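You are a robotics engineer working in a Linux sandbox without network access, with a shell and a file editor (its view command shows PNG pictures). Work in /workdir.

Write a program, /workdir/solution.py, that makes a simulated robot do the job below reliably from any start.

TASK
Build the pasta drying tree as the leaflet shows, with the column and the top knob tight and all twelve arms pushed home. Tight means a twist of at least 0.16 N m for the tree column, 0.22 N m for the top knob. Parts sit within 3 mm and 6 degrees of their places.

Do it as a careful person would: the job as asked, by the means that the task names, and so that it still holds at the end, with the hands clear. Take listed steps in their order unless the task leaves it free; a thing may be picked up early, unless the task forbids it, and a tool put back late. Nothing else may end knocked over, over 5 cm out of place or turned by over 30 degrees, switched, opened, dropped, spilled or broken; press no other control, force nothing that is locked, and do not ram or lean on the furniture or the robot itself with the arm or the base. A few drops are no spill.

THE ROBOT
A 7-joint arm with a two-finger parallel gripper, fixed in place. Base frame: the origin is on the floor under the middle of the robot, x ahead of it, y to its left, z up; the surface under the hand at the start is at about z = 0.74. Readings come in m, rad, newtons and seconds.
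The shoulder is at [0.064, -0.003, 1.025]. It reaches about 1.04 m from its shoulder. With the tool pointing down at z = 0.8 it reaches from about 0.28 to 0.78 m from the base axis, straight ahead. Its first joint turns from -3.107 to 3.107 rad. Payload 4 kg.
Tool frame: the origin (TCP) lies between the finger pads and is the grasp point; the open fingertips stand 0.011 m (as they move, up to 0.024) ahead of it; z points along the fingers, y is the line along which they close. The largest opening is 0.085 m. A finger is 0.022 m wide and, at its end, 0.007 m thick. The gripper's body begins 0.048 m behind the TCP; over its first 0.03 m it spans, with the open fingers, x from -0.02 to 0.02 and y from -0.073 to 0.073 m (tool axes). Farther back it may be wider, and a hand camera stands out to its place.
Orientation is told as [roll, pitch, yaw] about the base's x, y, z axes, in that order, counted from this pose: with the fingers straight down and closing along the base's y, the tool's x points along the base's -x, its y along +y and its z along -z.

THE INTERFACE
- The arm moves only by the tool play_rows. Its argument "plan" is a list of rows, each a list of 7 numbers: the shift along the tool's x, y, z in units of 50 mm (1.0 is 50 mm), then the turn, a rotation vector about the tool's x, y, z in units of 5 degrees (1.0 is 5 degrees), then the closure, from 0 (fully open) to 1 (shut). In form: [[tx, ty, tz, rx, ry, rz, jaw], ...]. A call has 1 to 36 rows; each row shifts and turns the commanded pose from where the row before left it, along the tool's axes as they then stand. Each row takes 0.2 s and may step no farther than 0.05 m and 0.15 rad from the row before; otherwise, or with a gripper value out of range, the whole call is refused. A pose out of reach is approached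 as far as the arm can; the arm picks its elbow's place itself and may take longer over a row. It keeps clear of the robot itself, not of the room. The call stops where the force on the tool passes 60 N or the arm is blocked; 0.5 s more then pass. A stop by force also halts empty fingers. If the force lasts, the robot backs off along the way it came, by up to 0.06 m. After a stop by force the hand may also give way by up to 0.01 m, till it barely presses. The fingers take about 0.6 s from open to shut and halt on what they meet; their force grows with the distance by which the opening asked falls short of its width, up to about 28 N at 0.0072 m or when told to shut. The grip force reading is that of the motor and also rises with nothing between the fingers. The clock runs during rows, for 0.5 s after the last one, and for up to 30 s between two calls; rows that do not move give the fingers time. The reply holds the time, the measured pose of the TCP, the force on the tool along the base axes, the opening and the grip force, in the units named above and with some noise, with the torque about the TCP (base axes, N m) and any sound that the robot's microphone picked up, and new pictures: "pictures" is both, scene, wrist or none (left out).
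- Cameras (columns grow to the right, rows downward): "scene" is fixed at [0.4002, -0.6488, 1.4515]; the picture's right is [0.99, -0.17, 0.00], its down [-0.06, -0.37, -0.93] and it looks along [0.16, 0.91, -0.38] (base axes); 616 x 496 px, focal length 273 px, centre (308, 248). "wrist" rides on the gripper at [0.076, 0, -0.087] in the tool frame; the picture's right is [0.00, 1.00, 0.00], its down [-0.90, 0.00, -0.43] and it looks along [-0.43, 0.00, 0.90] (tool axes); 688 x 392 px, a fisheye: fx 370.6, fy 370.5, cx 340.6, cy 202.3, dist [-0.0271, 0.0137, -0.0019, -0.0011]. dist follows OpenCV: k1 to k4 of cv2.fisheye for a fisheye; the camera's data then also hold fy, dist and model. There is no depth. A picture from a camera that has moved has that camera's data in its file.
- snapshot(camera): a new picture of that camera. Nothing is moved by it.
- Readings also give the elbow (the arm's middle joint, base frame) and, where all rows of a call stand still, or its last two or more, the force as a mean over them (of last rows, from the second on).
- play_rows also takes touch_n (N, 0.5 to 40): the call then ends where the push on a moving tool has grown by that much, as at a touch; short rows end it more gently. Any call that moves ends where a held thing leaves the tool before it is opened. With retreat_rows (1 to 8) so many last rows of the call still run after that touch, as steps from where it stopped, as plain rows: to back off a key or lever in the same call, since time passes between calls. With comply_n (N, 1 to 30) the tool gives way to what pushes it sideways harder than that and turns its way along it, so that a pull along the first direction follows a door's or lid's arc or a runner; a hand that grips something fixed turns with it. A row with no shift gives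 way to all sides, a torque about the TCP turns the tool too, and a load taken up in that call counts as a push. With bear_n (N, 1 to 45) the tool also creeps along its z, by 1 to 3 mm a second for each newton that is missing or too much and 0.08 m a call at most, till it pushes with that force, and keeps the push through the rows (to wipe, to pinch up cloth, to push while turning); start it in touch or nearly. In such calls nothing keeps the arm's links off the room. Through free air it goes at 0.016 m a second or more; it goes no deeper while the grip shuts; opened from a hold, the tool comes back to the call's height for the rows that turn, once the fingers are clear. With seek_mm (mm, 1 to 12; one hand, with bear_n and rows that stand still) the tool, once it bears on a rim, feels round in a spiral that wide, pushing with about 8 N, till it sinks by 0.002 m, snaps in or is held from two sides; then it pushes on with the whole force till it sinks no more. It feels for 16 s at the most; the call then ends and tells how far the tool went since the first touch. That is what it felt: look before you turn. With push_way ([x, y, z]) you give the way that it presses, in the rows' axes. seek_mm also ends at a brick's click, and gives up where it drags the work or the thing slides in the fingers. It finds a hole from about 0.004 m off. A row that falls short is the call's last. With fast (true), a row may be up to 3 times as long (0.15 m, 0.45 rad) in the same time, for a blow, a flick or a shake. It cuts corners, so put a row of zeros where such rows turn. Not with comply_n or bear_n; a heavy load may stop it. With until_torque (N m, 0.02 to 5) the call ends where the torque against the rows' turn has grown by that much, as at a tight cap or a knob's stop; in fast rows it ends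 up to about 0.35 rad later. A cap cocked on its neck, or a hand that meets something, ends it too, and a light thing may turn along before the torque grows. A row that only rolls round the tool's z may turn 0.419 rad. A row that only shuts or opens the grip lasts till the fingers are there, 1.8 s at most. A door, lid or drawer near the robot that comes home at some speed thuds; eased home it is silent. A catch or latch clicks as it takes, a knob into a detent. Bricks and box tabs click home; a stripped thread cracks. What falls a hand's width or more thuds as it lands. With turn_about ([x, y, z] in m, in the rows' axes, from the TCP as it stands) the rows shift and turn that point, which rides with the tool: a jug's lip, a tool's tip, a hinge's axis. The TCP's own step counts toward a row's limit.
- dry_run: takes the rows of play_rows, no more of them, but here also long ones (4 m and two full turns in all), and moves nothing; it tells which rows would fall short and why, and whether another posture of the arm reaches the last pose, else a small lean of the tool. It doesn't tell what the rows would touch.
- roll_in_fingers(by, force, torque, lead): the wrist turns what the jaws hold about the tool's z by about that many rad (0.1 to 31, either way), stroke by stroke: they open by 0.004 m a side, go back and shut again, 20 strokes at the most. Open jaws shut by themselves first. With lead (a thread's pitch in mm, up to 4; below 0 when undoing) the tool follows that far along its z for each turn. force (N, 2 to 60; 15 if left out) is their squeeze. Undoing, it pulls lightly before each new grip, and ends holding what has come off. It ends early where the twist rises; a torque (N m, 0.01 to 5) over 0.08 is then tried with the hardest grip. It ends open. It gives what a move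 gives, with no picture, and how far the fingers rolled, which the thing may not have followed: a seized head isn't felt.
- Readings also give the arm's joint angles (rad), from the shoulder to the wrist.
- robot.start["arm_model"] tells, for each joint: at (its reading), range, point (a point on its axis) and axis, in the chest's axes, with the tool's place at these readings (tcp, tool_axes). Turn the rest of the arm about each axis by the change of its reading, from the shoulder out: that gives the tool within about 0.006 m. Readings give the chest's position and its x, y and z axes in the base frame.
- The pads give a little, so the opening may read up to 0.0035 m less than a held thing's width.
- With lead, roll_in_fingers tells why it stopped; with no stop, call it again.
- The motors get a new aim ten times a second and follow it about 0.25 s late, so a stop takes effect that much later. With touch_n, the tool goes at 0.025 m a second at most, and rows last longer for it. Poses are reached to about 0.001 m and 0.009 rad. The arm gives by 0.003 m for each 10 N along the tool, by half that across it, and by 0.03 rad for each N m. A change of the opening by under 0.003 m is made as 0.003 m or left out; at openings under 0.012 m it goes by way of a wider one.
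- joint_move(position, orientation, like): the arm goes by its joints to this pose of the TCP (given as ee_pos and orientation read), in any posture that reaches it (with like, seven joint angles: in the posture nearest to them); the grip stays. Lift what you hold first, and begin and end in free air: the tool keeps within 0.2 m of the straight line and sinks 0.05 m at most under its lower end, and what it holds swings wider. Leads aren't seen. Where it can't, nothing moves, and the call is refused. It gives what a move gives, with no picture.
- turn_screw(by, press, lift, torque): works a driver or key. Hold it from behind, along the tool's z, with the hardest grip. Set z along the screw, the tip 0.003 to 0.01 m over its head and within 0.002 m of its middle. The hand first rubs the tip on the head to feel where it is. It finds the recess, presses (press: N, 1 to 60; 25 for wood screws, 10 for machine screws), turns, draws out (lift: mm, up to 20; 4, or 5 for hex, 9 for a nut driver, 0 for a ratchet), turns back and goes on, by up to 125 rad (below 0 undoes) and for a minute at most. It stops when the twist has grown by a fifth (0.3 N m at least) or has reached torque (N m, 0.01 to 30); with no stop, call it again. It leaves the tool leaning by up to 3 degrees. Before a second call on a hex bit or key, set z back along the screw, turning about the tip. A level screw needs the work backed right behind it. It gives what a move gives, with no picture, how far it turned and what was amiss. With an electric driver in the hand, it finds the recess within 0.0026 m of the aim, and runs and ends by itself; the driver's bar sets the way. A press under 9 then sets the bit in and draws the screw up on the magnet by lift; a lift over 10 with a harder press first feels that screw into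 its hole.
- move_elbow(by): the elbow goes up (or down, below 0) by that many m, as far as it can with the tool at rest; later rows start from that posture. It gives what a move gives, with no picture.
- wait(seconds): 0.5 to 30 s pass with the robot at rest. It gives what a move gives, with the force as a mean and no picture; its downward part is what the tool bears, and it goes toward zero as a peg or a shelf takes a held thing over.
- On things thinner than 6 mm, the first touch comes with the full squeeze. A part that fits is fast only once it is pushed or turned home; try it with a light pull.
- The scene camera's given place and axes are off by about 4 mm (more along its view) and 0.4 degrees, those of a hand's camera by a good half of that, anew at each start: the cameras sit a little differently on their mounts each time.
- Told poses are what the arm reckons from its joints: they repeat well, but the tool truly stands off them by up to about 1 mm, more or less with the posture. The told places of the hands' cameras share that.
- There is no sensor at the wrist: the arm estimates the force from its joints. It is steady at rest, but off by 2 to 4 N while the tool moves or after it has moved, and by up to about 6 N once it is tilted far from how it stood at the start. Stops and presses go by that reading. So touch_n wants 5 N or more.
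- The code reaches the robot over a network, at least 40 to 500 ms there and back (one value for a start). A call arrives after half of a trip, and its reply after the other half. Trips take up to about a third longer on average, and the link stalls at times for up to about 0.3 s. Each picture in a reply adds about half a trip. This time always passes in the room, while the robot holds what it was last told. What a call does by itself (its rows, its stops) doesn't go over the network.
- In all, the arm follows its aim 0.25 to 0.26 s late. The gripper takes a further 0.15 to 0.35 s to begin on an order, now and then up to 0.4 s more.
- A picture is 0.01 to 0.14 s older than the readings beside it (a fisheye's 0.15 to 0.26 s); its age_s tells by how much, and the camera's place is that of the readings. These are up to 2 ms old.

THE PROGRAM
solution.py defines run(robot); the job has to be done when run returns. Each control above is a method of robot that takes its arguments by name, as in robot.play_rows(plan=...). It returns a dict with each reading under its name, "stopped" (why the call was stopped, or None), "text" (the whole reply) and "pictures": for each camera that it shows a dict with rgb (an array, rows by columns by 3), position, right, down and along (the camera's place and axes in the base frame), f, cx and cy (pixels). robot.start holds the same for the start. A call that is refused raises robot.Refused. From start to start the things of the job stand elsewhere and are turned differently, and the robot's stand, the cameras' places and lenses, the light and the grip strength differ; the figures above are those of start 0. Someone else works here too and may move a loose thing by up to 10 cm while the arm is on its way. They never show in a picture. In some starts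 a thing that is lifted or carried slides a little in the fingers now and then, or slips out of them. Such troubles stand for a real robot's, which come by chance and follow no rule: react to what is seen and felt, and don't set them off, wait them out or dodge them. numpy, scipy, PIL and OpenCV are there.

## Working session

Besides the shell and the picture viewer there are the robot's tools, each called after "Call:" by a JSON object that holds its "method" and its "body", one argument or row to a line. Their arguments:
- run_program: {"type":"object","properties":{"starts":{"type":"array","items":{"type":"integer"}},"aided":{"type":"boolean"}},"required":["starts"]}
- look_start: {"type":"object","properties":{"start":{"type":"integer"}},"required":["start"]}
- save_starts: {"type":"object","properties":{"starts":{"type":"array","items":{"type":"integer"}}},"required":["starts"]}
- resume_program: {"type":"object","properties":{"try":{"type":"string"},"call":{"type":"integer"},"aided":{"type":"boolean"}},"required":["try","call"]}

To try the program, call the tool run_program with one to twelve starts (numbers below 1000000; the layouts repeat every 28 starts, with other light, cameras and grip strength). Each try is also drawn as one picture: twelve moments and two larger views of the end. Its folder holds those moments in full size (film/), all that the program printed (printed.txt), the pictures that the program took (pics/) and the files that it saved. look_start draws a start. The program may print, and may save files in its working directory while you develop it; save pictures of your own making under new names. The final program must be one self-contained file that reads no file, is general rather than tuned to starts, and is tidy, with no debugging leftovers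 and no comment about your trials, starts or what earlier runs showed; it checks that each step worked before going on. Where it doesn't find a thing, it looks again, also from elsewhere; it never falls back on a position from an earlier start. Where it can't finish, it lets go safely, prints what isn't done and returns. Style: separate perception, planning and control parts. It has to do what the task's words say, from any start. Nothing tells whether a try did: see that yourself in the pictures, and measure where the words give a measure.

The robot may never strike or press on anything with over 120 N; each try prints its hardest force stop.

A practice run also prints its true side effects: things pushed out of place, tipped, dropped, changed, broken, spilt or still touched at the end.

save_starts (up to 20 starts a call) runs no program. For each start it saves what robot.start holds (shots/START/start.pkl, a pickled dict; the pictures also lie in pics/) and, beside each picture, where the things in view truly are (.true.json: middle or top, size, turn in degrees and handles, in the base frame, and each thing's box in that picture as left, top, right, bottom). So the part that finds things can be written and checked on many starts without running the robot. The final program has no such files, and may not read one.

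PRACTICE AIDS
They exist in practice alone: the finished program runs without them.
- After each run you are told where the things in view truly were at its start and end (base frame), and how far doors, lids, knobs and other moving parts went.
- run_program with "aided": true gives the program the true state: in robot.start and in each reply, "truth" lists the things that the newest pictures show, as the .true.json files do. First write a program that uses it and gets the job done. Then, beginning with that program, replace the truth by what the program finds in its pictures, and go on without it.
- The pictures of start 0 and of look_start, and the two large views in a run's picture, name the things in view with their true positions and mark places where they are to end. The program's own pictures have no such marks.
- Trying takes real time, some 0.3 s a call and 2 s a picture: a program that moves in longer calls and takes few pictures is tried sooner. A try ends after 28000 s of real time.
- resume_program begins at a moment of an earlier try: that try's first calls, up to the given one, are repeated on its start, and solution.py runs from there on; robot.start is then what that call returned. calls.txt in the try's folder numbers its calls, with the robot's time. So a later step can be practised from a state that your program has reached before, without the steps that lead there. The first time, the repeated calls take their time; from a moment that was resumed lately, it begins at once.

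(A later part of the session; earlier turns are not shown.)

```bash
cd /workdir; cat src/40*.py src/60*.py
```

```text
# ======================================================================================
# Planning: kinematics, clearances, paths
# ======================================================================================

def finger_spheres(opening):
    """Rows of (x, y, z, radius) in the tool frame that fill the two finger pads."""
    tip, inner = fingertip_reach(opening), opening / 2
    one = [(x, inner + 0.0035, tip - s, 0.0035)
           for s in (0.0035, 0.010, 0.017, 0.024, 0.031) for x in (-0.0078, 0.0, 0.0078)]
    one += [(x, inner + 0.008, tip - s, 0.005) for s in (0.020, 0.030) for x in (-0.005, 0.005)]
    return np.array(one + [(x, -y, z, r) for x, y, z, r in one])


def body_spheres(opening):
    """The same for the finger links, the gripper's body, the cameras and the wrist."""
    tip, inner = fingertip_reach(opening), opening / 2
    one = [(x, inner + 0.008, tip - 0.045, 0.009) for x in (-0.011, 0.011)]
    one += [(x, inner + 0.023, tip - 0.051, 0.009) for x in (-0.006, 0.006)]
    one += [(0, 0.027, -0.066, 0.02), (0, 0.044 + inner / 4, -0.066, 0.02), (0.06, 0.025, -0.14, 0.025)]
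    middle = [(0, 0, -0.068, 0.02), (-0.044, 0, -0.088, 0.016), (-0.044, 0, -0.106, 0.016),
              (0.080, 0, -0.094, 0.024), (0.05, 0, -0.11, 0.014), (0, 0, -0.31, 0.055)]
    middle += [(0, 0, -z, 0.04) for z in (0.115, 0.145, 0.18, 0.22, 0.26)]
    return np.array(one + [(x, -y, z, r) for x, y, z, r in one] + middle)


def hand_spheres(opening):
    """The same for the whole hand, with the space that the fingers sweep as they shut."""
    across = np.linspace(-1, 1, int(opening / 0.012) + 2) * max(opening / 2 - 0.003, 0)
    swept = [(0, y, fingertip_reach(2 * abs(y)) - s, 0.01) for y in across for s in (0.01, 0.028)]
    return np.vstack([finger_spheres(opening), swept, body_spheres(opening)])


def clearance(pts, radii, obstacles):
    """For each set of spheres the smallest gap to the obstacles; gaps over 5 cm are not told apart."""
    gap = np.full(len(pts), 0.05)
    centres = pts.mean(1)
    spans = (np.linalg.norm(pts - centres[:, None], axis=-1) + radii).max(1)
    for shape in obstacles:
        near = shape.distance(centres) - spans < gap
        if near.any():
            gap[near] = np.minimum(gap[near], (shape.distance(pts[near]) - radii).min(-1))
    return gap


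class Kinematics:
    """The arm with its elbow as high as the robot's mast lets it be.

    A posture is the bearing of the wrist, the pitch of the upper arm before it swings aside, and joints 4 to 7.
    """

    LOW = np.array([-2.9, -0.6, 0.16, -2.4, 0.35, -2.95])
    HIGH = np.array([2.9, 1.7, 2.47, 2.4, 2.0, 2.95])
    LINK_RADIUS, ELBOW_PLAY, MAX_SWING = 0.055, 0.04, 0.95
    MAST = Box(upright((-0.055, 0.169, 1.1)), np.array([0.028, 0.028, 0.5]))
    HEAD = Box(upright((-0.02, 0.18, 1.53)), np.array([0.07, 0.06, 0.065]))
    UPPER_ROOM, FORE_ROOM = 0.06, 0.1       # how far from the mast's axis the links pass

    def __init__(self, start):
        model = start["arm_model"]
        point = np.array(model["point"])
        chest, axes = np.array(start["chest position"]), np.array(start["chest axes"])
        self.shoulder = chest + np.array([point[0, 0], point[0, 1], point[1, 2]]) @ axes
        self.upper = np.linalg.norm(point[3] - point[1])
        self.fore = np.linalg.norm(point[5] - point[3])
        self.hand = np.linalg.norm(np.array(model["tcp"]) - point[5])

    def rise(self, q4):
        """The angle between the upper arm and the line from shoulder to wrist."""
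        return np.arctan2(self.fore * np.sin(q4), self.upper + self.fore * np.cos(q4))

    def swing(self, q):
        """How far the elbow swings to the right, about the line to the wrist, for both links to pass the mast."""
        swing = np.zeros(q.shape[:-1])
        if np.all(q[..., 0] < np.pi / 2):
            return swing
        rise = self.rise(q[..., 2])
        line = about(2, q[..., 0]) @ about(1, q[..., 1] + rise)
        along, radius = self.upper * np.cos(rise), self.upper * np.sin(rise) + 1e-6
        wrist = self.shoulder + (along + self.fore * np.cos(q[..., 2] - rise))[..., None] * line[..., 2]
        for end, side, room in ((self.shoulder, -1, self.UPPER_ROOM), (wrist, 1, self.FORE_ROOM)):
            graze = np.arcsin(np.minimum(room / level_distance(self.MAST.pose.p, end), 1))
            normal = heading(bearing(self.MAST.pose.p - end) + side * (graze + np.pi / 2))
            x, y, z = (dot(normal, line[..., i]) for i in range(3))
            share = (dot(normal, end - self.shoulder) - along * z) / (radius * np.hypot(x, y))
            needed = np.arctan2(-y, -x) - np.arccos(np.clip(share, -1, 1)) + np.maximum(share - 1, 0)
            swing = np.maximum(swing, needed * (side * z > 0) * (q[..., 0] > np.pi / 2))
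        return swing

    def link_axes(self, q):
        """The axes of the upper arm and of the forearm."""
        rise = self.rise(q[..., 2])
        upper = about(2, q[..., 0]) @ about(1, q[..., 1] + rise) @ about(2, self.swing(q)) @ about(1, -rise)
        return upper, upper @ about(1, q[..., 2])

    def inverse(self, poses):
        d = poses.p - self.hand * poses.R[..., 2] - self.shoulder
        out = np.hypot(d[..., 0], d[..., 1])
        bend = (out ** 2 + d[..., 2] ** 2 - self.upper ** 2 - self.fore ** 2) / (2 * self.upper * self.fore)
        q4 = np.arccos(np.clip(bend, -1, 1))
        q = np.stack([bearing(d), np.arctan2(out, d[..., 2]) - self.rise(q4), q4], -1)
        m = np.swapaxes(self.link_axes(q)[1], -1, -2) @ poses.R @ about(2, np.pi)
        q5 = -np.arctan2(m[..., 1, 2], m[..., 0, 2])
        q6 = np.arccos(np.clip(m[..., 2, 2], -1, 1))
        q7 = -np.arctan2(m[..., 2, 1], -m[..., 2, 0])
        return np.concatenate([q, np.stack([q5, q6, q7], -1)], -1)

    def forward(self, q):
        """Elbow, wrist and tool pose."""
        upper, fore = self.link_axes(q)
        R = fore @ about(2, -q[..., 3]) @ about(1, q[..., 4]) @ about(2, np.pi - q[..., 5])
        elbow = self.shoulder + self.upper * upper[..., 2]
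        wrist = elbow + self.fore * fore[..., 2]
        return elbow, wrist, Pose(wrist + self.hand * R[..., 2], R)

    def margin(self, q):
        """How far the posture is from the nearest end of a working range."""
        return np.minimum(np.minimum(q - self.LOW, self.HIGH - q).min(-1), (self.MAX_SWING - self.swing(q)) / 2)

    def link_clearance(self, q, obstacles):
        elbow, wrist, _ = self.forward(q)
        fore, upper = np.arange(6) / 6, np.array([0.15, 0.3, 0.45])
        pts = [elbow + t * (wrist - elbow) for t in fore] + [elbow + t * (self.shoulder - elbow) for t in upper]
        return clearance(np.stack(pts, -2), self.LINK_RADIUS + self.ELBOW_PLAY * (1 - np.r_[fore, upper]), obstacles)

    def gaps(self, q, spheres, obstacles):
        """The least room between the arm with these spheres on its tool, the obstacles and itself."""
        elbow, _, poses = self.forward(q)
        pts, upper = carried(poses, spheres), (elbow - self.shoulder)[:, None]
        along = np.clip(dot(pts - self.shoulder, upper) / self.upper ** 2, 0, 1)
        own = np.linalg.norm(pts - self.shoulder - along[..., None] * upper, axis=-1) - spheres[:, 3] - self.LINK_RADIUS
        return np.min([own.min(1), clearance(pts, spheres[:, 3], obstacles + [self.MAST, self.HEAD]),
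                       self.link_clearance(q, obstacles), 0.2 * (self.MAX_SWING - self.swing(q))], 0)

    def bearing_of(self, point):
        return bearing(np.asarray(point) - self.shoulder)

    def range_of(self, point):
        return level_distance(point, self.shoulder)


class RoadMap:
    """Finds a path between two postures that is straight in joint space from corner to corner."""

    MARGINS = ((0.02, 0.2), (0.008, 0.04))      # the room wanted, and how fast it has to grow from the ends
    EFFORT = np.array([1.6, 1.6, 1.2, 1.0, 1.0, 1.0])
    MAX_CHECKS = 500

    def __init__(self, kinematics, q_from, q_to, spheres, obstacles):
        self.kin, self.spheres, self.obstacles = kinematics, spheres, obstacles
        self.nodes = np.array([q_from, q_to])
        self.end_gaps = self.kin.gaps(self.nodes, spheres, obstacles)
        self.end_places = carried(self.kin.forward(self.nodes)[2], spheres[::8])
        self.edges = {}

    def legs(self):
        """Dense stacks of tool poses from corner to corner, or None."""
        chain = [0, 1]
        if not self.clear(0, 1, 0):
            self.nodes = np.vstack([self.nodes, self.candidates()])
            chain = self.search(0) or self.search(1)
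        return chain and [self.kin.forward(self.between(a, b, 0.01))[2] for a, b in zip(chain, chain[1:])]

    def candidates(self):
        """Postures beside both ends, and ones above the direct way that are drawn in or upright."""
        ends, found = self.nodes[:2], []
        poses = self.kin.forward(ends)[2]
        for way, distance in itertools.product(itertools.product((-1, 0, 1), (-1, 0, 1), (-1, 0)), (0.04, 0.11)):
            for rise in (0, distance):
                found.append(self.postures(poses.shifted(distance * poses.R @ unit(way) + rise * UP), ends))
        line = np.linspace(*ends, 5)
        poses = self.kin.forward(line)[2]
        righting = turn_matrix(unit(np.cross(poses.axis, -UP)) * np.arccos(np.clip(-poses.axis[:, 2:], -1, 1)))
        for rise, inward, R in itertools.product(
                (0.03, 0.08, 0.15, 0.23, 0.32, 0.42), (0.0, 0.08, 0.17, 0.28, -0.08), (poses.R, righting @ poses.R)):
            found.append(self.postures(Pose(poses.p + rise * UP - inward * heading(line[:, 0]), R), line))
        q = np.vstack(found)
        q = np.vstack([q, q + np.random.default_rng(0).normal(0, (0.25, 0.15, 0.15, 0.3, 0.3, 0.8), q.shape)])
        return q[self.kin.margin(q) >= 0]

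    def postures(self, poses, like):
        q = self.kin.inverse(poses)
        q[:, 5] = np.clip(like[:, 5] + wrap(q[:, 5] - like[:, 5]), self.kin.LOW[5], self.kin.HIGH[5])
        return q

    def free(self, q):
        """For each of the margins, which of the postures keep it."""
        places = carried(self.kin.forward(q)[2], self.spheres[::8])
        travel = np.linalg.norm(places[:, None] - self.end_places, axis=-1).mean(-1)
        gaps = self.kin.gaps(q, self.spheres, self.obstacles)
        return [gaps >= np.minimum(room, (self.end_gaps - 0.001 + growth * travel).min(1))
                for room, growth in self.MARGINS]

    def between(self, a, b, step):
        one, other = self.nodes[[a, b]]
        return np.linspace(one, other, int(np.abs(other - one).max() / step) + 2)

    def clear(self, a, b, tier):
        edge = min(a, b), max(a, b)
        if edge not in self.edges:
            self.edges[edge] = [free.all() for free in self.free(self.between(a, b, 0.035))]
        return self.edges[edge][tier]

    def search(self, tier):
        """Grows a tree of nodes from each end, short detours first, until the two meet."""
        cost = np.linalg.norm((self.nodes[:, None] - self.nodes) * self.EFFORT, axis=-1)
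        free, trees = self.free(self.nodes)[tier], ({0: None}, {1: None})
        order = [node for node in np.argsort(cost[0] + cost[1]) if free[node] and node > 1]
        limit = len(self.edges) + self.MAX_CHECKS
        for node in [1] + order[:30] + order[::7] + order:
            for end, tree in enumerate(trees):
                if node not in tree:
                    near = sorted(tree, key=lambda other: cost[node, other])[:2] + [end]
                    tree.update(itertools.islice(((node, other) for other in near if self.clear(node, other, tier)), 1))
            if node in trees[0] and node in trees[1]:
                return self.shortened(self.branch(trees[0], node)[::-1] + self.branch(trees[1], node)[1:], tier)
            if len(self.edges) > limit:
                break
        return None

    @staticmethod
    def branch(tree, node):
        chain = [node]
        while tree[chain[-1]] is not None:
            chain.append(tree[chain[-1]])
        return chain

    def shortened(self, chain, tier):
        kept = chain[:1]
        while kept[-1] != chain[-1]:
            kept.append(next(node for node in chain[::-1] if self.clear(kept[-1], node, tier)))
        return kept


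# ======================================================================================
# Control: rows for the arm and the fingers
# ======================================================================================

class Arm:
    """Turns poses and paths into rows, and keeps the latest readings and what is in the hand."""

    SHIFT_UNIT, TURN_UNIT, MAX_ROWS = 0.05, np.radians(5), 36

    def __init__(self, robot):
        self.robot = robot
        self.kin = Kinematics(robot.start)
        self.closure, self.held = 0.0, None
        self.read(robot.start)
        self.aim = self.pose

    def read(self, reply):
        self.reply = reply
        self.pose = Pose(np.array(reply["ee_pos"]),
                         Rotation.from_euler("xyz", reply["orientation"]).as_matrix() @ TOOL_DOWN)
        self.opening = reply["width"]
        self.force = np.array(reply.get("mean force", reply["force"]))

    def call(self, control, **arguments):
        try:
            self.read(getattr(self.robot, control)(**arguments))
        except self.robot.Refused as refusal:
            raise Trouble(f"the robot refused {control}: {refusal}") from refusal
        return self.reply["stopped"]

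    def posture(self):
        """The elbow-up posture for the present pose, on the winding that the wrist really has."""
        q = self.kin.inverse(self.pose)
        roll = self.reply["joint angles"][6]
        q[5] = roll + wrap(q[5] - roll)
        return q

    def load(self):
        return self.held.part(self.pose)

    def spheres(self, opening=None):
        """Spheres round the hand, opened to this width if that is wider, and round what it holds."""
        hand = hand_spheres(max(self.opening, opening or 0.0))
        return np.vstack([hand, self.held.spheres()]) if self.held else hand

    def grips(self, kind):
        """Whether the fingers are as far apart as a part of this kind is wide."""
        return -0.005 < self.opening - kind.grip_width < 0.0022

    def play(self, poses, **options):
        """Steps the commanded pose through the poses; returns why it stopped early, or None."""
        poses = self.line(self.aim, poses[0], 0.049, 0.148) + poses[1:]
        for first in range(0, len(poses), self.MAX_ROWS):
            aims = [self.aim, *poses[first:first + self.MAX_ROWS]]
            rows = [np.r_[one.local(other.p) / self.SHIFT_UNIT, turn_vector(one.R.T @ other.R) / self.TURN_UNIT,
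                          self.closure].tolist() for one, other in itertools.pairwise(aims)]
            stop = self.call("play_rows", plan=rows, **options)
            shift, turn = aims[-1].gap(self.pose)
            stop = stop or (FELL_SHORT if shift > 0.015 or turn > 0.05 else None)
            self.aim = self.pose if stop else aims[-1]
            if self.held and (self.opening < 0.004 or "left the tool" in (stop or "")):
                kind, self.held = self.held.kind, None
                raise Lost(f"the {kind.name} has left the fingers")
            if stop:
                return stop
        return None

    def line(self, start, goal, step=0.04, turn=0.13):
        """Poses along the straight line, at most one step apart."""
        shift, angle = start.gap(goal)
        count = int(max(1, np.ceil(shift / step), np.ceil(angle / turn)))
        return [start.towards(goal, (i + 1) / count) for i in range(count)]

    def push(self, goal, step=0.003, **options):
        """Goes straight towards a goal at which something may be in the way."""
        return self.play(self.line(self.aim, goal, step) + [goal], **options)

    def move(self, goal, step=0.02):
        """Goes straight to a goal through free air."""
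        if stop := self.play(self.line(self.aim, goal, step) + [goal]):
            raise Trouble(f"a straight move was stopped: {stop}")
        self.settle()

    def settle(self):
        """In free air, takes the measured pose as a hint of where the commanded one really is."""
        self.aim = self.aim.towards(self.pose, 0.6)

    def travel(self, goal, obstacles, opening=None):
        """Goes to the goal round the obstacles.

        Empty fingers take on the opening on the way, or at the goal if the start is too narrow for that.
        """
        opening = None if self.held else opening
        if self.kin.margin(self.kin.inverse(goal)) < -0.06:
            raise NoWay("a pose is out of reach")
        self.face_forwards(obstacles)
        narrow = self.kin.gaps(self.posture()[None], self.spheres(opening), obstacles)[0] < 0.002
        self.route(goal, obstacles, None if narrow else opening)
        if opening and narrow:
            trace("   opens late")
            self.grip(opening)

    def route(self, goal, obstacles, opening=None):
        """Plans and follows a path to the goal, and anew from where the arm falls short."""
        spheres = self.spheres(opening)
        for _ in range(3):
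            self.keep_elbow_up()
            legs = RoadMap(self.kin, self.posture(), self.kin.inverse(goal), spheres, obstacles).legs()
            if legs is None:
                raise NoWay("there is no clear path to a pose")
            if opening:
                self.closure = self.closure_for(opening)
            stop = self.follow(self.paced(legs, goal), obstacles)
            if stop not in (None, FELL_SHORT):
                raise Lost(f"something is in the robot's way ({stop})")
            if self.pose.gap(goal)[0] < 0.008 and stop is None:
                return
        raise NoWay("the arm fell short of a pose")

    def face_forwards(self, obstacles):
        """Turns the first joint round if it faces away from the hand, where it would soon come to its end.

        That is done with the upper arm upright, so that the hand stays where it is.
        """
        q, joints = self.posture(), self.reply["joint angles"]
        if abs(joints[0] - q[0]) > 1.8 and abs(joints[1]) > 0.2:
            q[1:5] = 0.0, 1.35, 0.0, np.pi - 1.35
            self.route(self.kin.forward(q)[2], obstacles)
            self.call("move_elbow", by=0.3)
            trace("   facing", np.array(self.reply["joint angles"]) * 100, self.pose.p * 1e3)
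            self.call("joint_move", position=self.reply["ee_pos"], orientation=self.reply["orientation"],
                      like=np.insert(q, 2, 0.0).tolist())
            trace("   faced", np.array(self.reply["joint angles"]) * 100, self.pose.p * 1e3)
            self.aim = self.pose

    def follow(self, poses, obstacles):
        """Plays a path; where the arm's links pass near something, in short stretches with the elbow kept up."""
        postures = self.kin.inverse(stack(poses))
        tight = self.kin.link_clearance(postures, obstacles).min() < 0.045
        for stretch in np.array_split(np.arange(len(poses)), -(-len(poses) // 7) if tight else 1):
            if stop := self.play([poses[i] for i in stretch]):
                return stop
            self.settle()
            self.keep_elbow_up(self.kin.ELBOW_PLAY if tight else 0.08)
        return None

    def paced(self, legs, goal):
        """Row poses along dense legs, with a rest at each corner and at half speed where the elbow passes the mast."""
        poses = []
        for leg in legs:
            shifts = np.linalg.norm(np.diff(leg.p, axis=0), axis=1) / 0.04
            turns = np.linalg.norm(turn_vector(leg.R[1:] @ np.swapaxes(leg.R[:-1], 1, 2)), axis=1) / 0.13
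            by_mast = self.kin.swing(self.kin.inverse(leg[1:])) > 0.1
            effort = np.r_[0, np.cumsum(np.maximum(shifts, turns) * (1 + by_mast))]
            for mark in np.linspace(0, effort[-1], int(np.ceil(effort[-1])) + 1)[1:]:
                index = np.interp(mark, effort, np.arange(len(effort)))
                low = min(int(index), len(effort) - 2)
                pose = leg[low].towards(leg[low + 1], index - low)
                poses += self.line(poses[-1] if poses else self.aim, pose, 0.049, 0.148)
            poses += poses[-1:]
        return poses[:-1] + self.line(poses[-1] if poses else self.aim, goal) + [goal]

    def keep_elbow_up(self, slack=0.08):
        """Paths are planned for the elbow at its highest, but it drifts aside as the arm moves."""
        if np.linalg.norm(self.kin.forward(self.posture())[0] - self.reply["elbow"]) > slack:
            self.call("move_elbow", by=0.3)
            self.settle()

    @staticmethod
    def closure_for(opening):
        return float(np.clip(1 - opening / MAX_OPENING, 0, 1))

    def grip(self, opening):
        self.closure = self.closure_for(opening)
        self.play([self.aim])

    def roll(self, angle, torque):
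        """Rolls what is between the fingers clockwise down a thread; returns how far, and why it stopped or None."""
        stop = self.call("roll_in_fingers", by=angle, force=20, torque=torque, lead=1000 * THREAD_PITCH)
        self.aim, self.closure = self.pose, self.closure_for(self.opening)
        trace("rolled", angle, torque, self.reply["fingers rolled"], stop, self.pose.p)
        return self.reply["fingers rolled"], stop

    def picture(self):
        """A picture of the hand camera, taken once the arm is at rest."""
        self.play([self.aim], pictures="wrist")
        return self.reply["pictures"]["wrist"]
```

```bash
cd /workdir; cat src/50*.py
```

```text
# ======================================================================================
# Planning: grasps
# ======================================================================================

def grasp(kind, lean, out, level, camera_high=False):
    """The tool's pose in a part's frame, with the wrist leaning from the part's z towards its x.

    The middle of the fingertips stands at x = out and z = level.
    """
    axes = tool_axes(0.0, lean) @ about(2, np.pi * camera_high)
    return holding(fingertip_reach(kind.grip_width) * UP, (out, 0, level), axes)


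def arm_grasps():
    """Grasps across an arm; the best are near its middle and let the hand camera see its tip."""
    for tilt, level, bite, high in itertools.product(
            (-0.6, -0.45, -0.3, -0.2, -0.1, 0.0, 0.15, 0.3, 0.45, 0.6), (0.08, 0.095, 0.11, 0.125, 0.145),
            (0.0045, 0.009), (True, False)):
        pose = grasp(ARM, np.pi / 2 + tilt, PAD_WIDTH / 2 * abs(np.sin(tilt)) - bite, level, high)
        to_tip = pose.inverse().p - CAMERA_PLACE
        blind = not 0 < np.arctan2(-to_tip[0], to_tip[2]) < CAMERA_REACH
        yield pose, 0.8 * abs(tilt + 0.2) + 4 * (level - 0.08) + 0.5 * blind + 0.1 * (not high) + 0.05 * (bite < 0.005)


def column_grasps():
    for lean, level in itertools.product((0.7, 0.85, 1.05, 1.3), (0.055, 0.07)):
        yield grasp(COLUMN, lean, -0.009, level), 0.3 * abs(lean - 0.85) + 3 * abs(level - 0.07)


def knob_grasps():
    """Grasps of the knob's ball; the ones from the neck's side serve to turn over a knob that rests on its ball."""
    for lean, high in itertools.product((0.0, 0.25, 0.5, 0.8, 1.1, 2.2, 2.45), (False, True)):
        level = KNOB_CENTRE - 0.012 * np.cos(lean) + 0.003 * np.sin(lean)
        yield grasp(KNOB, lean, -0.008 * np.sin(lean), level, high), 0.5 * lean + 0.05 * high


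def ring_grasps(kind):
    """Grasps of a hub or spacer; leaning ones keep the gripper's body off the rod."""
    for lean, depth, high in itertools.product((0.0, 0.35, 0.65, 0.8, 0.95), (0.009, 0.004), (False, True)):
        pose = grasp(kind, lean, -depth * np.sin(lean), 0.004 + PAD_WIDTH / 2 * np.sin(lean), high)
        yield pose, 0.5 * abs(lean - 0.8) + 0.1 * (depth < 0.005) + 0.3 * high


@functools.cache
def grasp_choices(kind):
    """A stack of grasps for this kind of part, and how much each is disliked."""
    makers = {ARM: arm_grasps, COLUMN: column_grasps, KNOB: knob_grasps}
    poses, costs = zip(*(makers[kind]() if kind in makers else ring_grasps(kind)))
    grasps, body = stack(poses), body_spheres(kind.grip_width)
    free = clearance(carried(grasps, body), body[:, 3], [Part(kind, upright(np.zeros(3)))]) > 0.002
    return grasps[free], np.array(costs)[free]


def open_width(kind, swivel=0.0):
    """The opening with which the fingers come up to a part, which may lie askew between them."""
    return kind.grip_width + (0.014 if kind is ARM else 0.022) + 0.03 * abs(swivel)


def swivelled(tools, angle):
    """The tool poses turned about the vertical through the shut fingertips."""
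    turn, tip = about(2, angle), fingertip_reach(ARM.grip_width) * tools.axis
    return Pose(tools.p + tip - tip @ turn.T, turn @ tools.R)


def turned_frames(pose, rolls):
    """The pose turned about its z: all round if it stands, else by the rolls from x up."""
    if abs(pose.axis[2]) > 0.7:
        return pose @ spin(np.radians(np.arange(0, 360, 15)))
    return Pose(pose.p, axes_along(pose.axis)) @ spin(np.pi + np.array(rolls))


@dataclass
class Target:
    """A place for a part: its pose there, and the straight way in as the shift back out."""
    pose: Pose
    way_out: np.ndarray
    keyed: bool = False     # only quarter turns about its z are alike


@dataclass
class Pick:
    part: Part
    frame: Pose             # the part's pose once it is held, turned or reversed so that the grasp applies
    grasp: Pose
    opening: float
    score: float

    @property
    def tool(self):
        return self.frame @ self.grasp

    def spun(self, turn):
        """The same pick with the part's frame turned about its z."""
        return replace(self, frame=self.frame @ spin(turn), grasp=spin(-turn) @ self.grasp)


@dataclass
class Held:
    """A part in the hand, with the tool's pose in its frame."""
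    kind: Kind
    grasp: Pose

    def part(self, tool):
        return Part(self.kind, tool @ self.grasp.inverse())

    def spheres(self):
        return self.part(upright(np.zeros(3))).spheres()


class GraspPlanner:
    """Rates tool poses: an ease of 1 is comfortable, one of 0 or less is not possible."""

    BACK_OFF, LIFT, RETREAT, GOOD_PICK = 0.08, 0.06, 0.05, 1.3
    PICK_ROLLS = (0, -0.1, 0.1, -0.2, 0.2, -0.4, 0.4)
    PLACE_ROLLS = (0, -0.25, 0.25, -0.5, 0.5, -0.8, 0.8)
    SWIVELS = (-0.3, 0.3, -0.6, 0.6)

    def __init__(self, kinematics, scene):
        self.kin, self.scene = kinematics, scene

    def ease(self, stations, without=()):
        """The least ease over the stations, which are pairs of a stack of poses and an opening."""
        shape = stations[0][0].p.shape[:-1]
        flat = [Pose(poses.p.reshape(-1, 3), np.broadcast_to(poses.R, shape + (3, 3)).reshape(-1, 3, 3))
                for poses, _ in stations]
        postures = [self.kin.inverse(poses) for poses in flat]
        ease = np.minimum(1, np.min([self.kin.margin(q) for q in postures], 0) / 0.25)
        ease[(np.ptp([q[:, 5] for q in postures], axis=0) > np.pi) | (flat[0].axis[:, 2] > 0)] = -1
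        grounds, uprights = self.scene.grounds(), self.scene.uprights(*without)
        for poses, q, (_, opening) in zip(flat, postures, stations):
            alive = np.flatnonzero(ease > 0)
            if len(alive):
                fingers = finger_spheres(opening)
                pts = carried(poses[alive], fingers)
                ease[alive] = np.min([
                    ease[alive],
                    (clearance(pts, fingers[:, 3], grounds) - 0.0005) / 0.001,
                    (clearance(pts, fingers[:, 3], uprights) - 0.001) / 0.005,
                    (self.kin.gaps(q[alive], body_spheres(opening), grounds + uprights) - 0.003) / 0.012], 0)
        return ease.reshape(shape)

    def pick_ease(self, part, poses, swivel=0.0):
        wide, shut = open_width(part.kind, swivel), part.kind.grip_width
        return self.ease([(poses, shut), (poses, wide), (poses.advanced(-0.03), wide),
                          (poses.advanced(-self.BACK_OFF), wide), (poses.shifted(self.LIFT * UP), shut)], [part])

    def place_ease(self, kind, target, poses):
        wide, shut = open_width(kind), kind.grip_width
        ease = self.ease([(poses, wide), (poses.shifted(target.way_out), shut),
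                          (poses.shifted(target.way_out / 2), shut), (poses.advanced(-self.RETREAT), wide)])
        spheres = Part(kind, target.pose.shifted(target.way_out)).spheres()
        room = clearance(spheres[None, :, :3], spheres[:, 3], self.scene.fixtures())[0]
        return np.minimum(ease, (room - 0.003) / 0.02)

    def placing_table(self, kind, targets, among=slice(None)):
        """For each grasp the ease of the best target; a keyed part may turn out to have any yaw."""
        grasps, best = grasp_choices(kind)[0][among], []
        for target in targets:
            ease = self.place_ease(kind, target, turned_frames(target.pose, self.PLACE_ROLLS)[None] @ grasps[:, None])
            best.append(ease.reshape(len(ease), 4, -1).max(1).min(1) if target.keyed else ease.max(1))
        return np.max(best, 0)

    @staticmethod
    def pick_frames(part, rolls):
        """All the poses of a loose part that are alike."""
        ends = [part.pose] + ([part.reversed()] if part.kind.reversible and not part.standing else [])
        return stack([frame for end in ends for frame in turned_frames(end, rolls)])

    def best_pick(self, part, placing, posture):
        """The best pick of the part, given the ease of placing it with each grasp; or None.

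        An arm that cannot be taken as it lies is taken askew, so that the closing fingers swivel it.
        """
        pick = self.swivelling_pick(part, placing, posture, 0.0)
        if pick or part.kind is not ARM:
            return pick
        picks = [self.swivelling_pick(part, placing, posture, swivel) for swivel in self.SWIVELS]
        return max(filter(None, picks), key=lambda pick: pick.score, default=None)

    def swivelling_pick(self, part, placing, posture, swivel):
        square = np.abs(grasp_choices(part.kind)[0].axis[:, 2]) < 0.22     # else the fingers ride over it
        useful = np.flatnonzero((placing > 0) & (square | (swivel == 0)))
        if not len(useful):
            return None
        grasps, costs = (values[useful, None] for values in grasp_choices(part.kind))
        straight = self.pick_frames(part, self.PICK_ROLLS)[None] @ grasps
        poses = swivelled(straight, swivel)
        ease, later, roll = self.pick_ease(part, poses, swivel), placing[useful, None], self.kin.inverse(poses)[..., 5]
        for angle in (swivel / 2, swivel) if swivel else ():
            ease[self.room(part, swivelled(straight, angle) @ grasps.inverse()) < 0] = -1
        score = np.minimum(ease, later) + 0.3 * (ease + later) - costs - 1.5 * abs(swivel)
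        score -= 0.01 * np.abs(roll - posture[5]) + 0.5 * np.abs(poses.R[..., 2, 1])
        best = np.unravel_index(np.argmax(np.where(ease > 0, score, -np.inf)), score.shape)
        if ease[best] <= 0:
            return None
        hold = grasps[best[0], 0]
        return Pick(part, poses[best] @ hold.inverse(), hold, open_width(part.kind, swivel), float(score[best]))

    def room(self, part, frames):
        """How much room the loose part would have in these poses."""
        spheres = Part(part.kind, upright(np.zeros(3))).spheres()
        pts = carried(frames, spheres).reshape(-1, len(spheres), 3) + 0.002 * UP
        room = clearance(pts, spheres[:, 3], self.scene.obstacles(part)[1:] + [self.scene.near_edge()])
        return room.reshape(frames.p.shape[:-1])

    def any_pick(self, part):
        """The best pick of the part, whatever is to be done with it; or None."""
        return self.best_pick(part, np.ones(len(grasp_choices(part.kind)[1])), np.zeros(6))

    def cornered(self, part):
        """Whether the part could not be picked up even if all other loose parts were gone."""
        return GraspPlanner(self.kin, replace(self.scene, loose=[])).any_pick(part) is None

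    def next_pick(self, kind, placing, posture):
        """The pick to do next: an easy one of a part that was seen well; the tree's surroundings first."""
        def appeal(part):
            from_tree = level_distance(part.middle, self.scene.base.middle)
            return 2 * min(self.scene.trust(part), 0.6) - 3 * min(from_tree, 0.36) - 3 * self.covered(part)

        best, best_merit = None, -np.inf
        for part in sorted(self.scene.of_kind(kind), key=appeal, reverse=True):
            if appeal(part) + self.GOOD_PICK <= best_merit:
                break
            pick = self.best_pick(part, placing, posture)
            if pick and (merit := appeal(part) + min(pick.score, self.GOOD_PICK)) > best_merit:
                best, best_merit = pick, merit
        return best

    def covered(self, part):
        """Whether another loose part lies across this one."""
        spheres = part.spheres()
        others = [other for other in self.scene.loose if other is not part and other.middle[2] > part.middle[2]]
        return clearance(spheres[None, :, :3] + 0.012 * UP, spheres[:, 3], others)[0] < -0.003

    def placings(self, held, targets, posture):
        """Pairs of a target and the pose in which the held part can be brought there, best first."""
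        options = []
        for target in targets:
            quarters = target.pose @ spin(np.arange(4) * np.pi / 2)
            frames = quarters if target.keyed else turned_frames(target.pose, self.PLACE_ROLLS)
            poses = frames @ held.grasp
            ease = self.place_ease(held.kind, target, poses)
            score = ease - 0.02 * np.abs(self.kin.inverse(poses)[:, 5] - posture[5]) - 0.6 * (1 + poses.axis[:, 2])
            options += [(score[i], target, frames[i]) for i in np.flatnonzero(ease > 0)]
        return [option[1:] for option in sorted(options, key=lambda option: -option[0])]

    def mounted_grip(self, part, grasps, costs, posture, turn=0.0):
        """The best frame and grasp for taking hold of a mounted part and turning it by this angle."""
        frames, holds = turned_frames(part.pose, self.PLACE_ROLLS)[None], grasps[:, None]
        stations = [((frames @ spin(angle) @ holds).advanced(back), open_width(part.kind))
                    for angle in {0.0, turn / 2, turn} for back in (0, -self.RETREAT)]
        ease, poses = self.ease(stations, [part]), frames @ holds
        score = ease - 0.03 * np.abs(self.kin.inverse(poses)[..., 5] - posture[5]) - np.array(costs)[:, None]
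        score -= 0.0 if part.standing else 0.5 * np.abs(self.PLACE_ROLLS)
        hold, frame = np.unravel_index(np.argmax(np.where(ease > 0, score, -np.inf)), ease.shape)
        if ease[hold, frame] <= 0:
            raise NoWay(f"there is no room to take hold of the {part.kind.name}")
        return frames[0, frame], grasps[hold]

    def free_places(self, kind, near, on_side=False):
        """Targets a little above the bare table for putting a part aside, the nearest to a point first."""
        table, options = self.scene.table, []
        grid = np.meshgrid(*(np.arange(0.06 - h, h - 0.05, 0.03) for h in table.half[:2]), [SET_DOWN_GAP])
        spots = table.pose.world(np.stack(grid, -1).reshape(-1, 3))
        spots = spots[np.abs(self.kin.range_of(spots) - 0.5) < 0.2]
        obstacles = self.scene.uprights() + self.scene.racks + [self.scene.near_edge()]
        rests = [Part(kind, upright(np.zeros(3)))]
        if on_side or kind is ARM:
            rests = [lying(kind, np.zeros(3), yaw) for yaw in np.arange(8) * np.pi / 4]
        for rest in rests:
            spheres = rest.spheres()
            pts = spots[:, None] + spheres[:, :3]
            room = np.minimum(clearance(pts, spheres[:, 3], obstacles), self.scene.base.distance(pts).min(1) - 0.1)
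            options += [(level_distance(spot, near) - 12 * gap, Target(rest.pose.shifted(spot), self.LIFT * UP))
                        for spot, gap in zip(spots[room > 0.015], room[room > 0.015])]
        options.sort(key=lambda option: option[0])
        return [target for _, target in options[:30:3] + options[30::max(1, len(options) // 20)]]

    def best_viewpoints(self, poses, costs, spheres, posture):
        """Those of the poses at which there is room for the hand with these spheres, best first."""
        q = self.kin.inverse(poses)
        gaps = self.kin.gaps(q, spheres, self.scene.obstacles())
        ease = np.minimum(self.kin.margin(q) / 0.15, (gaps - 0.012) / 0.02)
        order = np.argsort(costs - np.minimum(ease, 1) + 0.03 * np.abs(q[:, 5] - posture[5]))
        return [poses[i] for i in order if ease[i] > 0]

    def first_hub_yaw(self):
        """The yaw of the bottom hub at which the hardest of the twelve arms is easiest to fit."""
        costs = grasp_choices(ARM)[1]
        among = np.flatnonzero(costs < 1.3)[::2]

        def quality(hole):
            ease = self.placing_table(ARM, [hole_target(hole)], among)
            return np.max(np.where(ease > 0, ease - costs[among], -3))

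        def merit(yaw):
            seats = [upright(self.scene.on_axis(stack_height(i)), yaw + i * HUB_STAGGER) for i in range(3)]
            qualities = [quality(hole) for seat in seats for hole in hole_poses(seat)]
            return min(qualities) + np.mean(qualities)

        return max(np.radians(np.arange(0, 90, 10)), key=merit)


@dataclass
class Push:
    """The fingertips meet a part at this point and set out this way, along an arc of this length and turn."""
    point: np.ndarray
    way: np.ndarray
    length: float
    turn: float = 0.0

    def travel(self, share):
        """How far the point has come after this share of the push."""
        angle = share * self.turn
        return share * self.length * np.sinc(angle / (2 * np.pi)) * about(2, angle / 2) @ self.way

    def outcome(self, part, share=1.0):
        return replace(part, pose=part.pose.turned(self.point, share * self.turn * UP).shifted(self.travel(share)))


class ShovePlanner:
    """Plans how the shut fingers push a part over the ground, out of a corner or into reach."""

    RUN_UP, LIFT, LEVER, STUCK = 0.007, 0.05, 0.055, -2.0

    def __init__(self, planner, part):
        self.planner, self.part = planner, part
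        marks = np.arange(-0.006, 0.0061, 0.001)
        nudges = np.array(list(itertools.product(marks, marks, [0.0])))
        room = np.minimum(planner.room(part, stack([part.pose.shifted(nudge) for nudge in nudges])), 0)
        best = np.argmax(room - 0.2 * np.linalg.norm(nudges, axis=1))
        self.nudge, self.least_room = nudges[best], room[best] - 0.001

    def pushes(self):
        """Pushes on the side of the part; if it lies, longer ones on its ends; on an arm, ones that swing it."""
        part, kind = self.part, self.part.kind
        for eighth in range(0, 8, 1 if part.standing else 2):
            way = heading(bearing(part.pose.R[:, 0 if part.standing else 2]) + eighth * np.pi / 4)
            on_end = not part.standing and eighth % 4 == 0
            reach = kind.length / 2 * part.pose.axis * (1 - eighth / 2) if on_end else kind.radius * way
            for length in (0.03, 0.06, 0.09, 0.12, 0.16, 0.21)[:None if on_end else 3]:
                yield Push(part.middle - reach, way, length)
            if kind is ARM and not on_end:
                for end, length in itertools.product((-1, 1), (0.03, 0.05, 0.08)):
                    lever = end * self.LEVER * part.pose.axis
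                    turn = np.copysign(length / np.hypot(self.LEVER, kind.length / 2), np.cross(lever, way)[2])
                    yield Push(part.middle - reach + lever, way, length, turn)

    def passable(self, push):
        """Whether the part gets no deeper into anything; nudge takes it out of what it leans on."""
        poses = stack([push.outcome(self.part, share).pose.shifted(self.nudge) for share in np.linspace(0.1, 1, 10)])
        return self.planner.room(self.part, poses).min() > self.least_room

    def after(self, push):
        """The planner for the scene as the push would leave it."""
        scene, moved = self.planner.scene, push.outcome(self.part)
        loose = [moved if part is self.part else part for part in scene.loose]
        return ShovePlanner(GraspPlanner(self.planner.kin, replace(scene, loose=loose)), moved)

    def merit(self):
        """How easy the part is to pick up; if it cannot be, less than STUCK by how far the wrist has to reach."""
        if pick := self.planner.any_pick(self.part):
            return np.clip(pick.score, -1, 0.8)
        wrists = self.part.middle + np.outer((-0.23, 0.23), self.part.pose.axis)
        return self.STUCK - 3 * self.planner.kin.range_of(wrists).min()

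    def touching(self, push):
        """Tool poses in which the shut fingertips touch the part, and their costs; flat and centred is best."""
        part, point, way, poses, costs = self.part, push.point, push.way, [], []
        fingers, side = finger_spheres(0.0), np.cross(UP, way)
        ground = part.pose.p[2] if part.standing else max(TABLE_Z, point[2] - part.kind.radius)
        for lean, eighth, quarter in itertools.product((0.0, 0.25, 0.5, 0.8, 1.1), range(8), range(4)):
            R = tool_axes(bearing(way) + eighth * np.pi / 4, lean) @ about(2, quarter * np.pi / 2)
            pts = fingers[:, :3] @ R.T
            tip = pts[pts[:, 2] < pts[:, 2].min() + 0.006]
            place = at_height(point - ((tip @ way).max() + 0.0035) * way, ground + 0.006 - tip[:, 2].min())
            left, right = (tip @ side).max() + 0.001, (tip @ side).min() - 0.001
            poses += [Pose(place - aside * side, R) for aside in ((left + right) / 2, left, right)]
            overhang = max(-R[:, 2] @ way, 0)
            costs += [0.1 * lean + 0.6 * overhang + 0.8 * (eighth % 2) + edge for edge in (0.0, 0.4, 0.4)]
        poses, hand = stack(poses), np.vstack([fingers, body_spheres(0.0)])
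        free = clearance(carried(poses, hand) - self.RUN_UP * way, hand[:, 3], [part]) > 0.003
        return poses[free], np.array(costs)[free]

    def path(self, push):
        """The tool's poses for a push: above its start, at its start, from the touch on; None if there is no room."""
        start = -self.RUN_UP * push.way
        steps = [start + self.LIFT * UP, start] + [0.003 * push.way + push.travel(s) for s in np.linspace(0, 1, 5)]
        leaving = [steps[-1] - 0.004 * push.way + rise * UP for rise in (0, self.LIFT)]
        poses, costs = self.touching(push)
        ease = self.planner.ease([(poses.shifted(self.nudge + step), 0.0) for step in steps + leaving], [self.part])
        best = poses[np.argmax(np.where(ease > 0, ease - costs, -np.inf))]
        return [best.shifted(step) for step in steps] if ease.max() > 0 else None

    def options(self):
        """The pushes for which there is room, best first, each with its path and the merit that it leads to."""
        rated = [(push, self.after(push).merit()) for push in self.pushes() if self.passable(push)]
        for push, merit in sorted(rated, key=lambda pair: 2 * pair[0].length - pair[1]):
            if path := self.path(push):
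                yield push, path, merit

    def one_push_frees(self):
        best = next(self.options(), None)
        return best is not None and best[2] > self.STUCK

    def plan(self):
        """A push with its path: one that frees the part, by itself or with a second one, or else one that helps."""
        helpful, now = [], self.merit()
        for push, path, merit in self.options():
            if merit > self.STUCK or self.after(push).one_push_frees():
                return push, path
            if merit > now + 0.03:
                helpful.append((push, path))
        if helpful:
            return helpful[0]
        raise Lost(f"the {self.part.kind.name} lies where it can neither be picked up nor pushed away")


def hole_target(hole):
    return Target(hole, 0.03 * hole.axis)


def aimed_at(point, side, slant, distance, down, across=0.0):
    """The tool pose whose camera sees the point from this side, so far off the vertical and from so far.

    The line of sight lies by the angles down and across off the tool's z.
    """
    ray = about(1, -down) @ about(0, -across) @ UP
    lean = np.arccos(min(np.cos(slant) / np.cos(across), 0.9999)) - down
    return holding(CAMERA_PLACE + distance * ray, point, tool_axes(side - bearing(-tool_axes(0.0, lean) @ ray), lean))


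def search_offsets(first, second, count):
    """Shifts by whole multiples of two steps, from the middle outwards."""
    cells = sorted(itertools.product(range(-3, 4), repeat=2), key=lambda cell: (np.hypot(cell[0], 1.2 * cell[1]), cell))
    return [a * first + b * second for a, b in cells[:count]]
```

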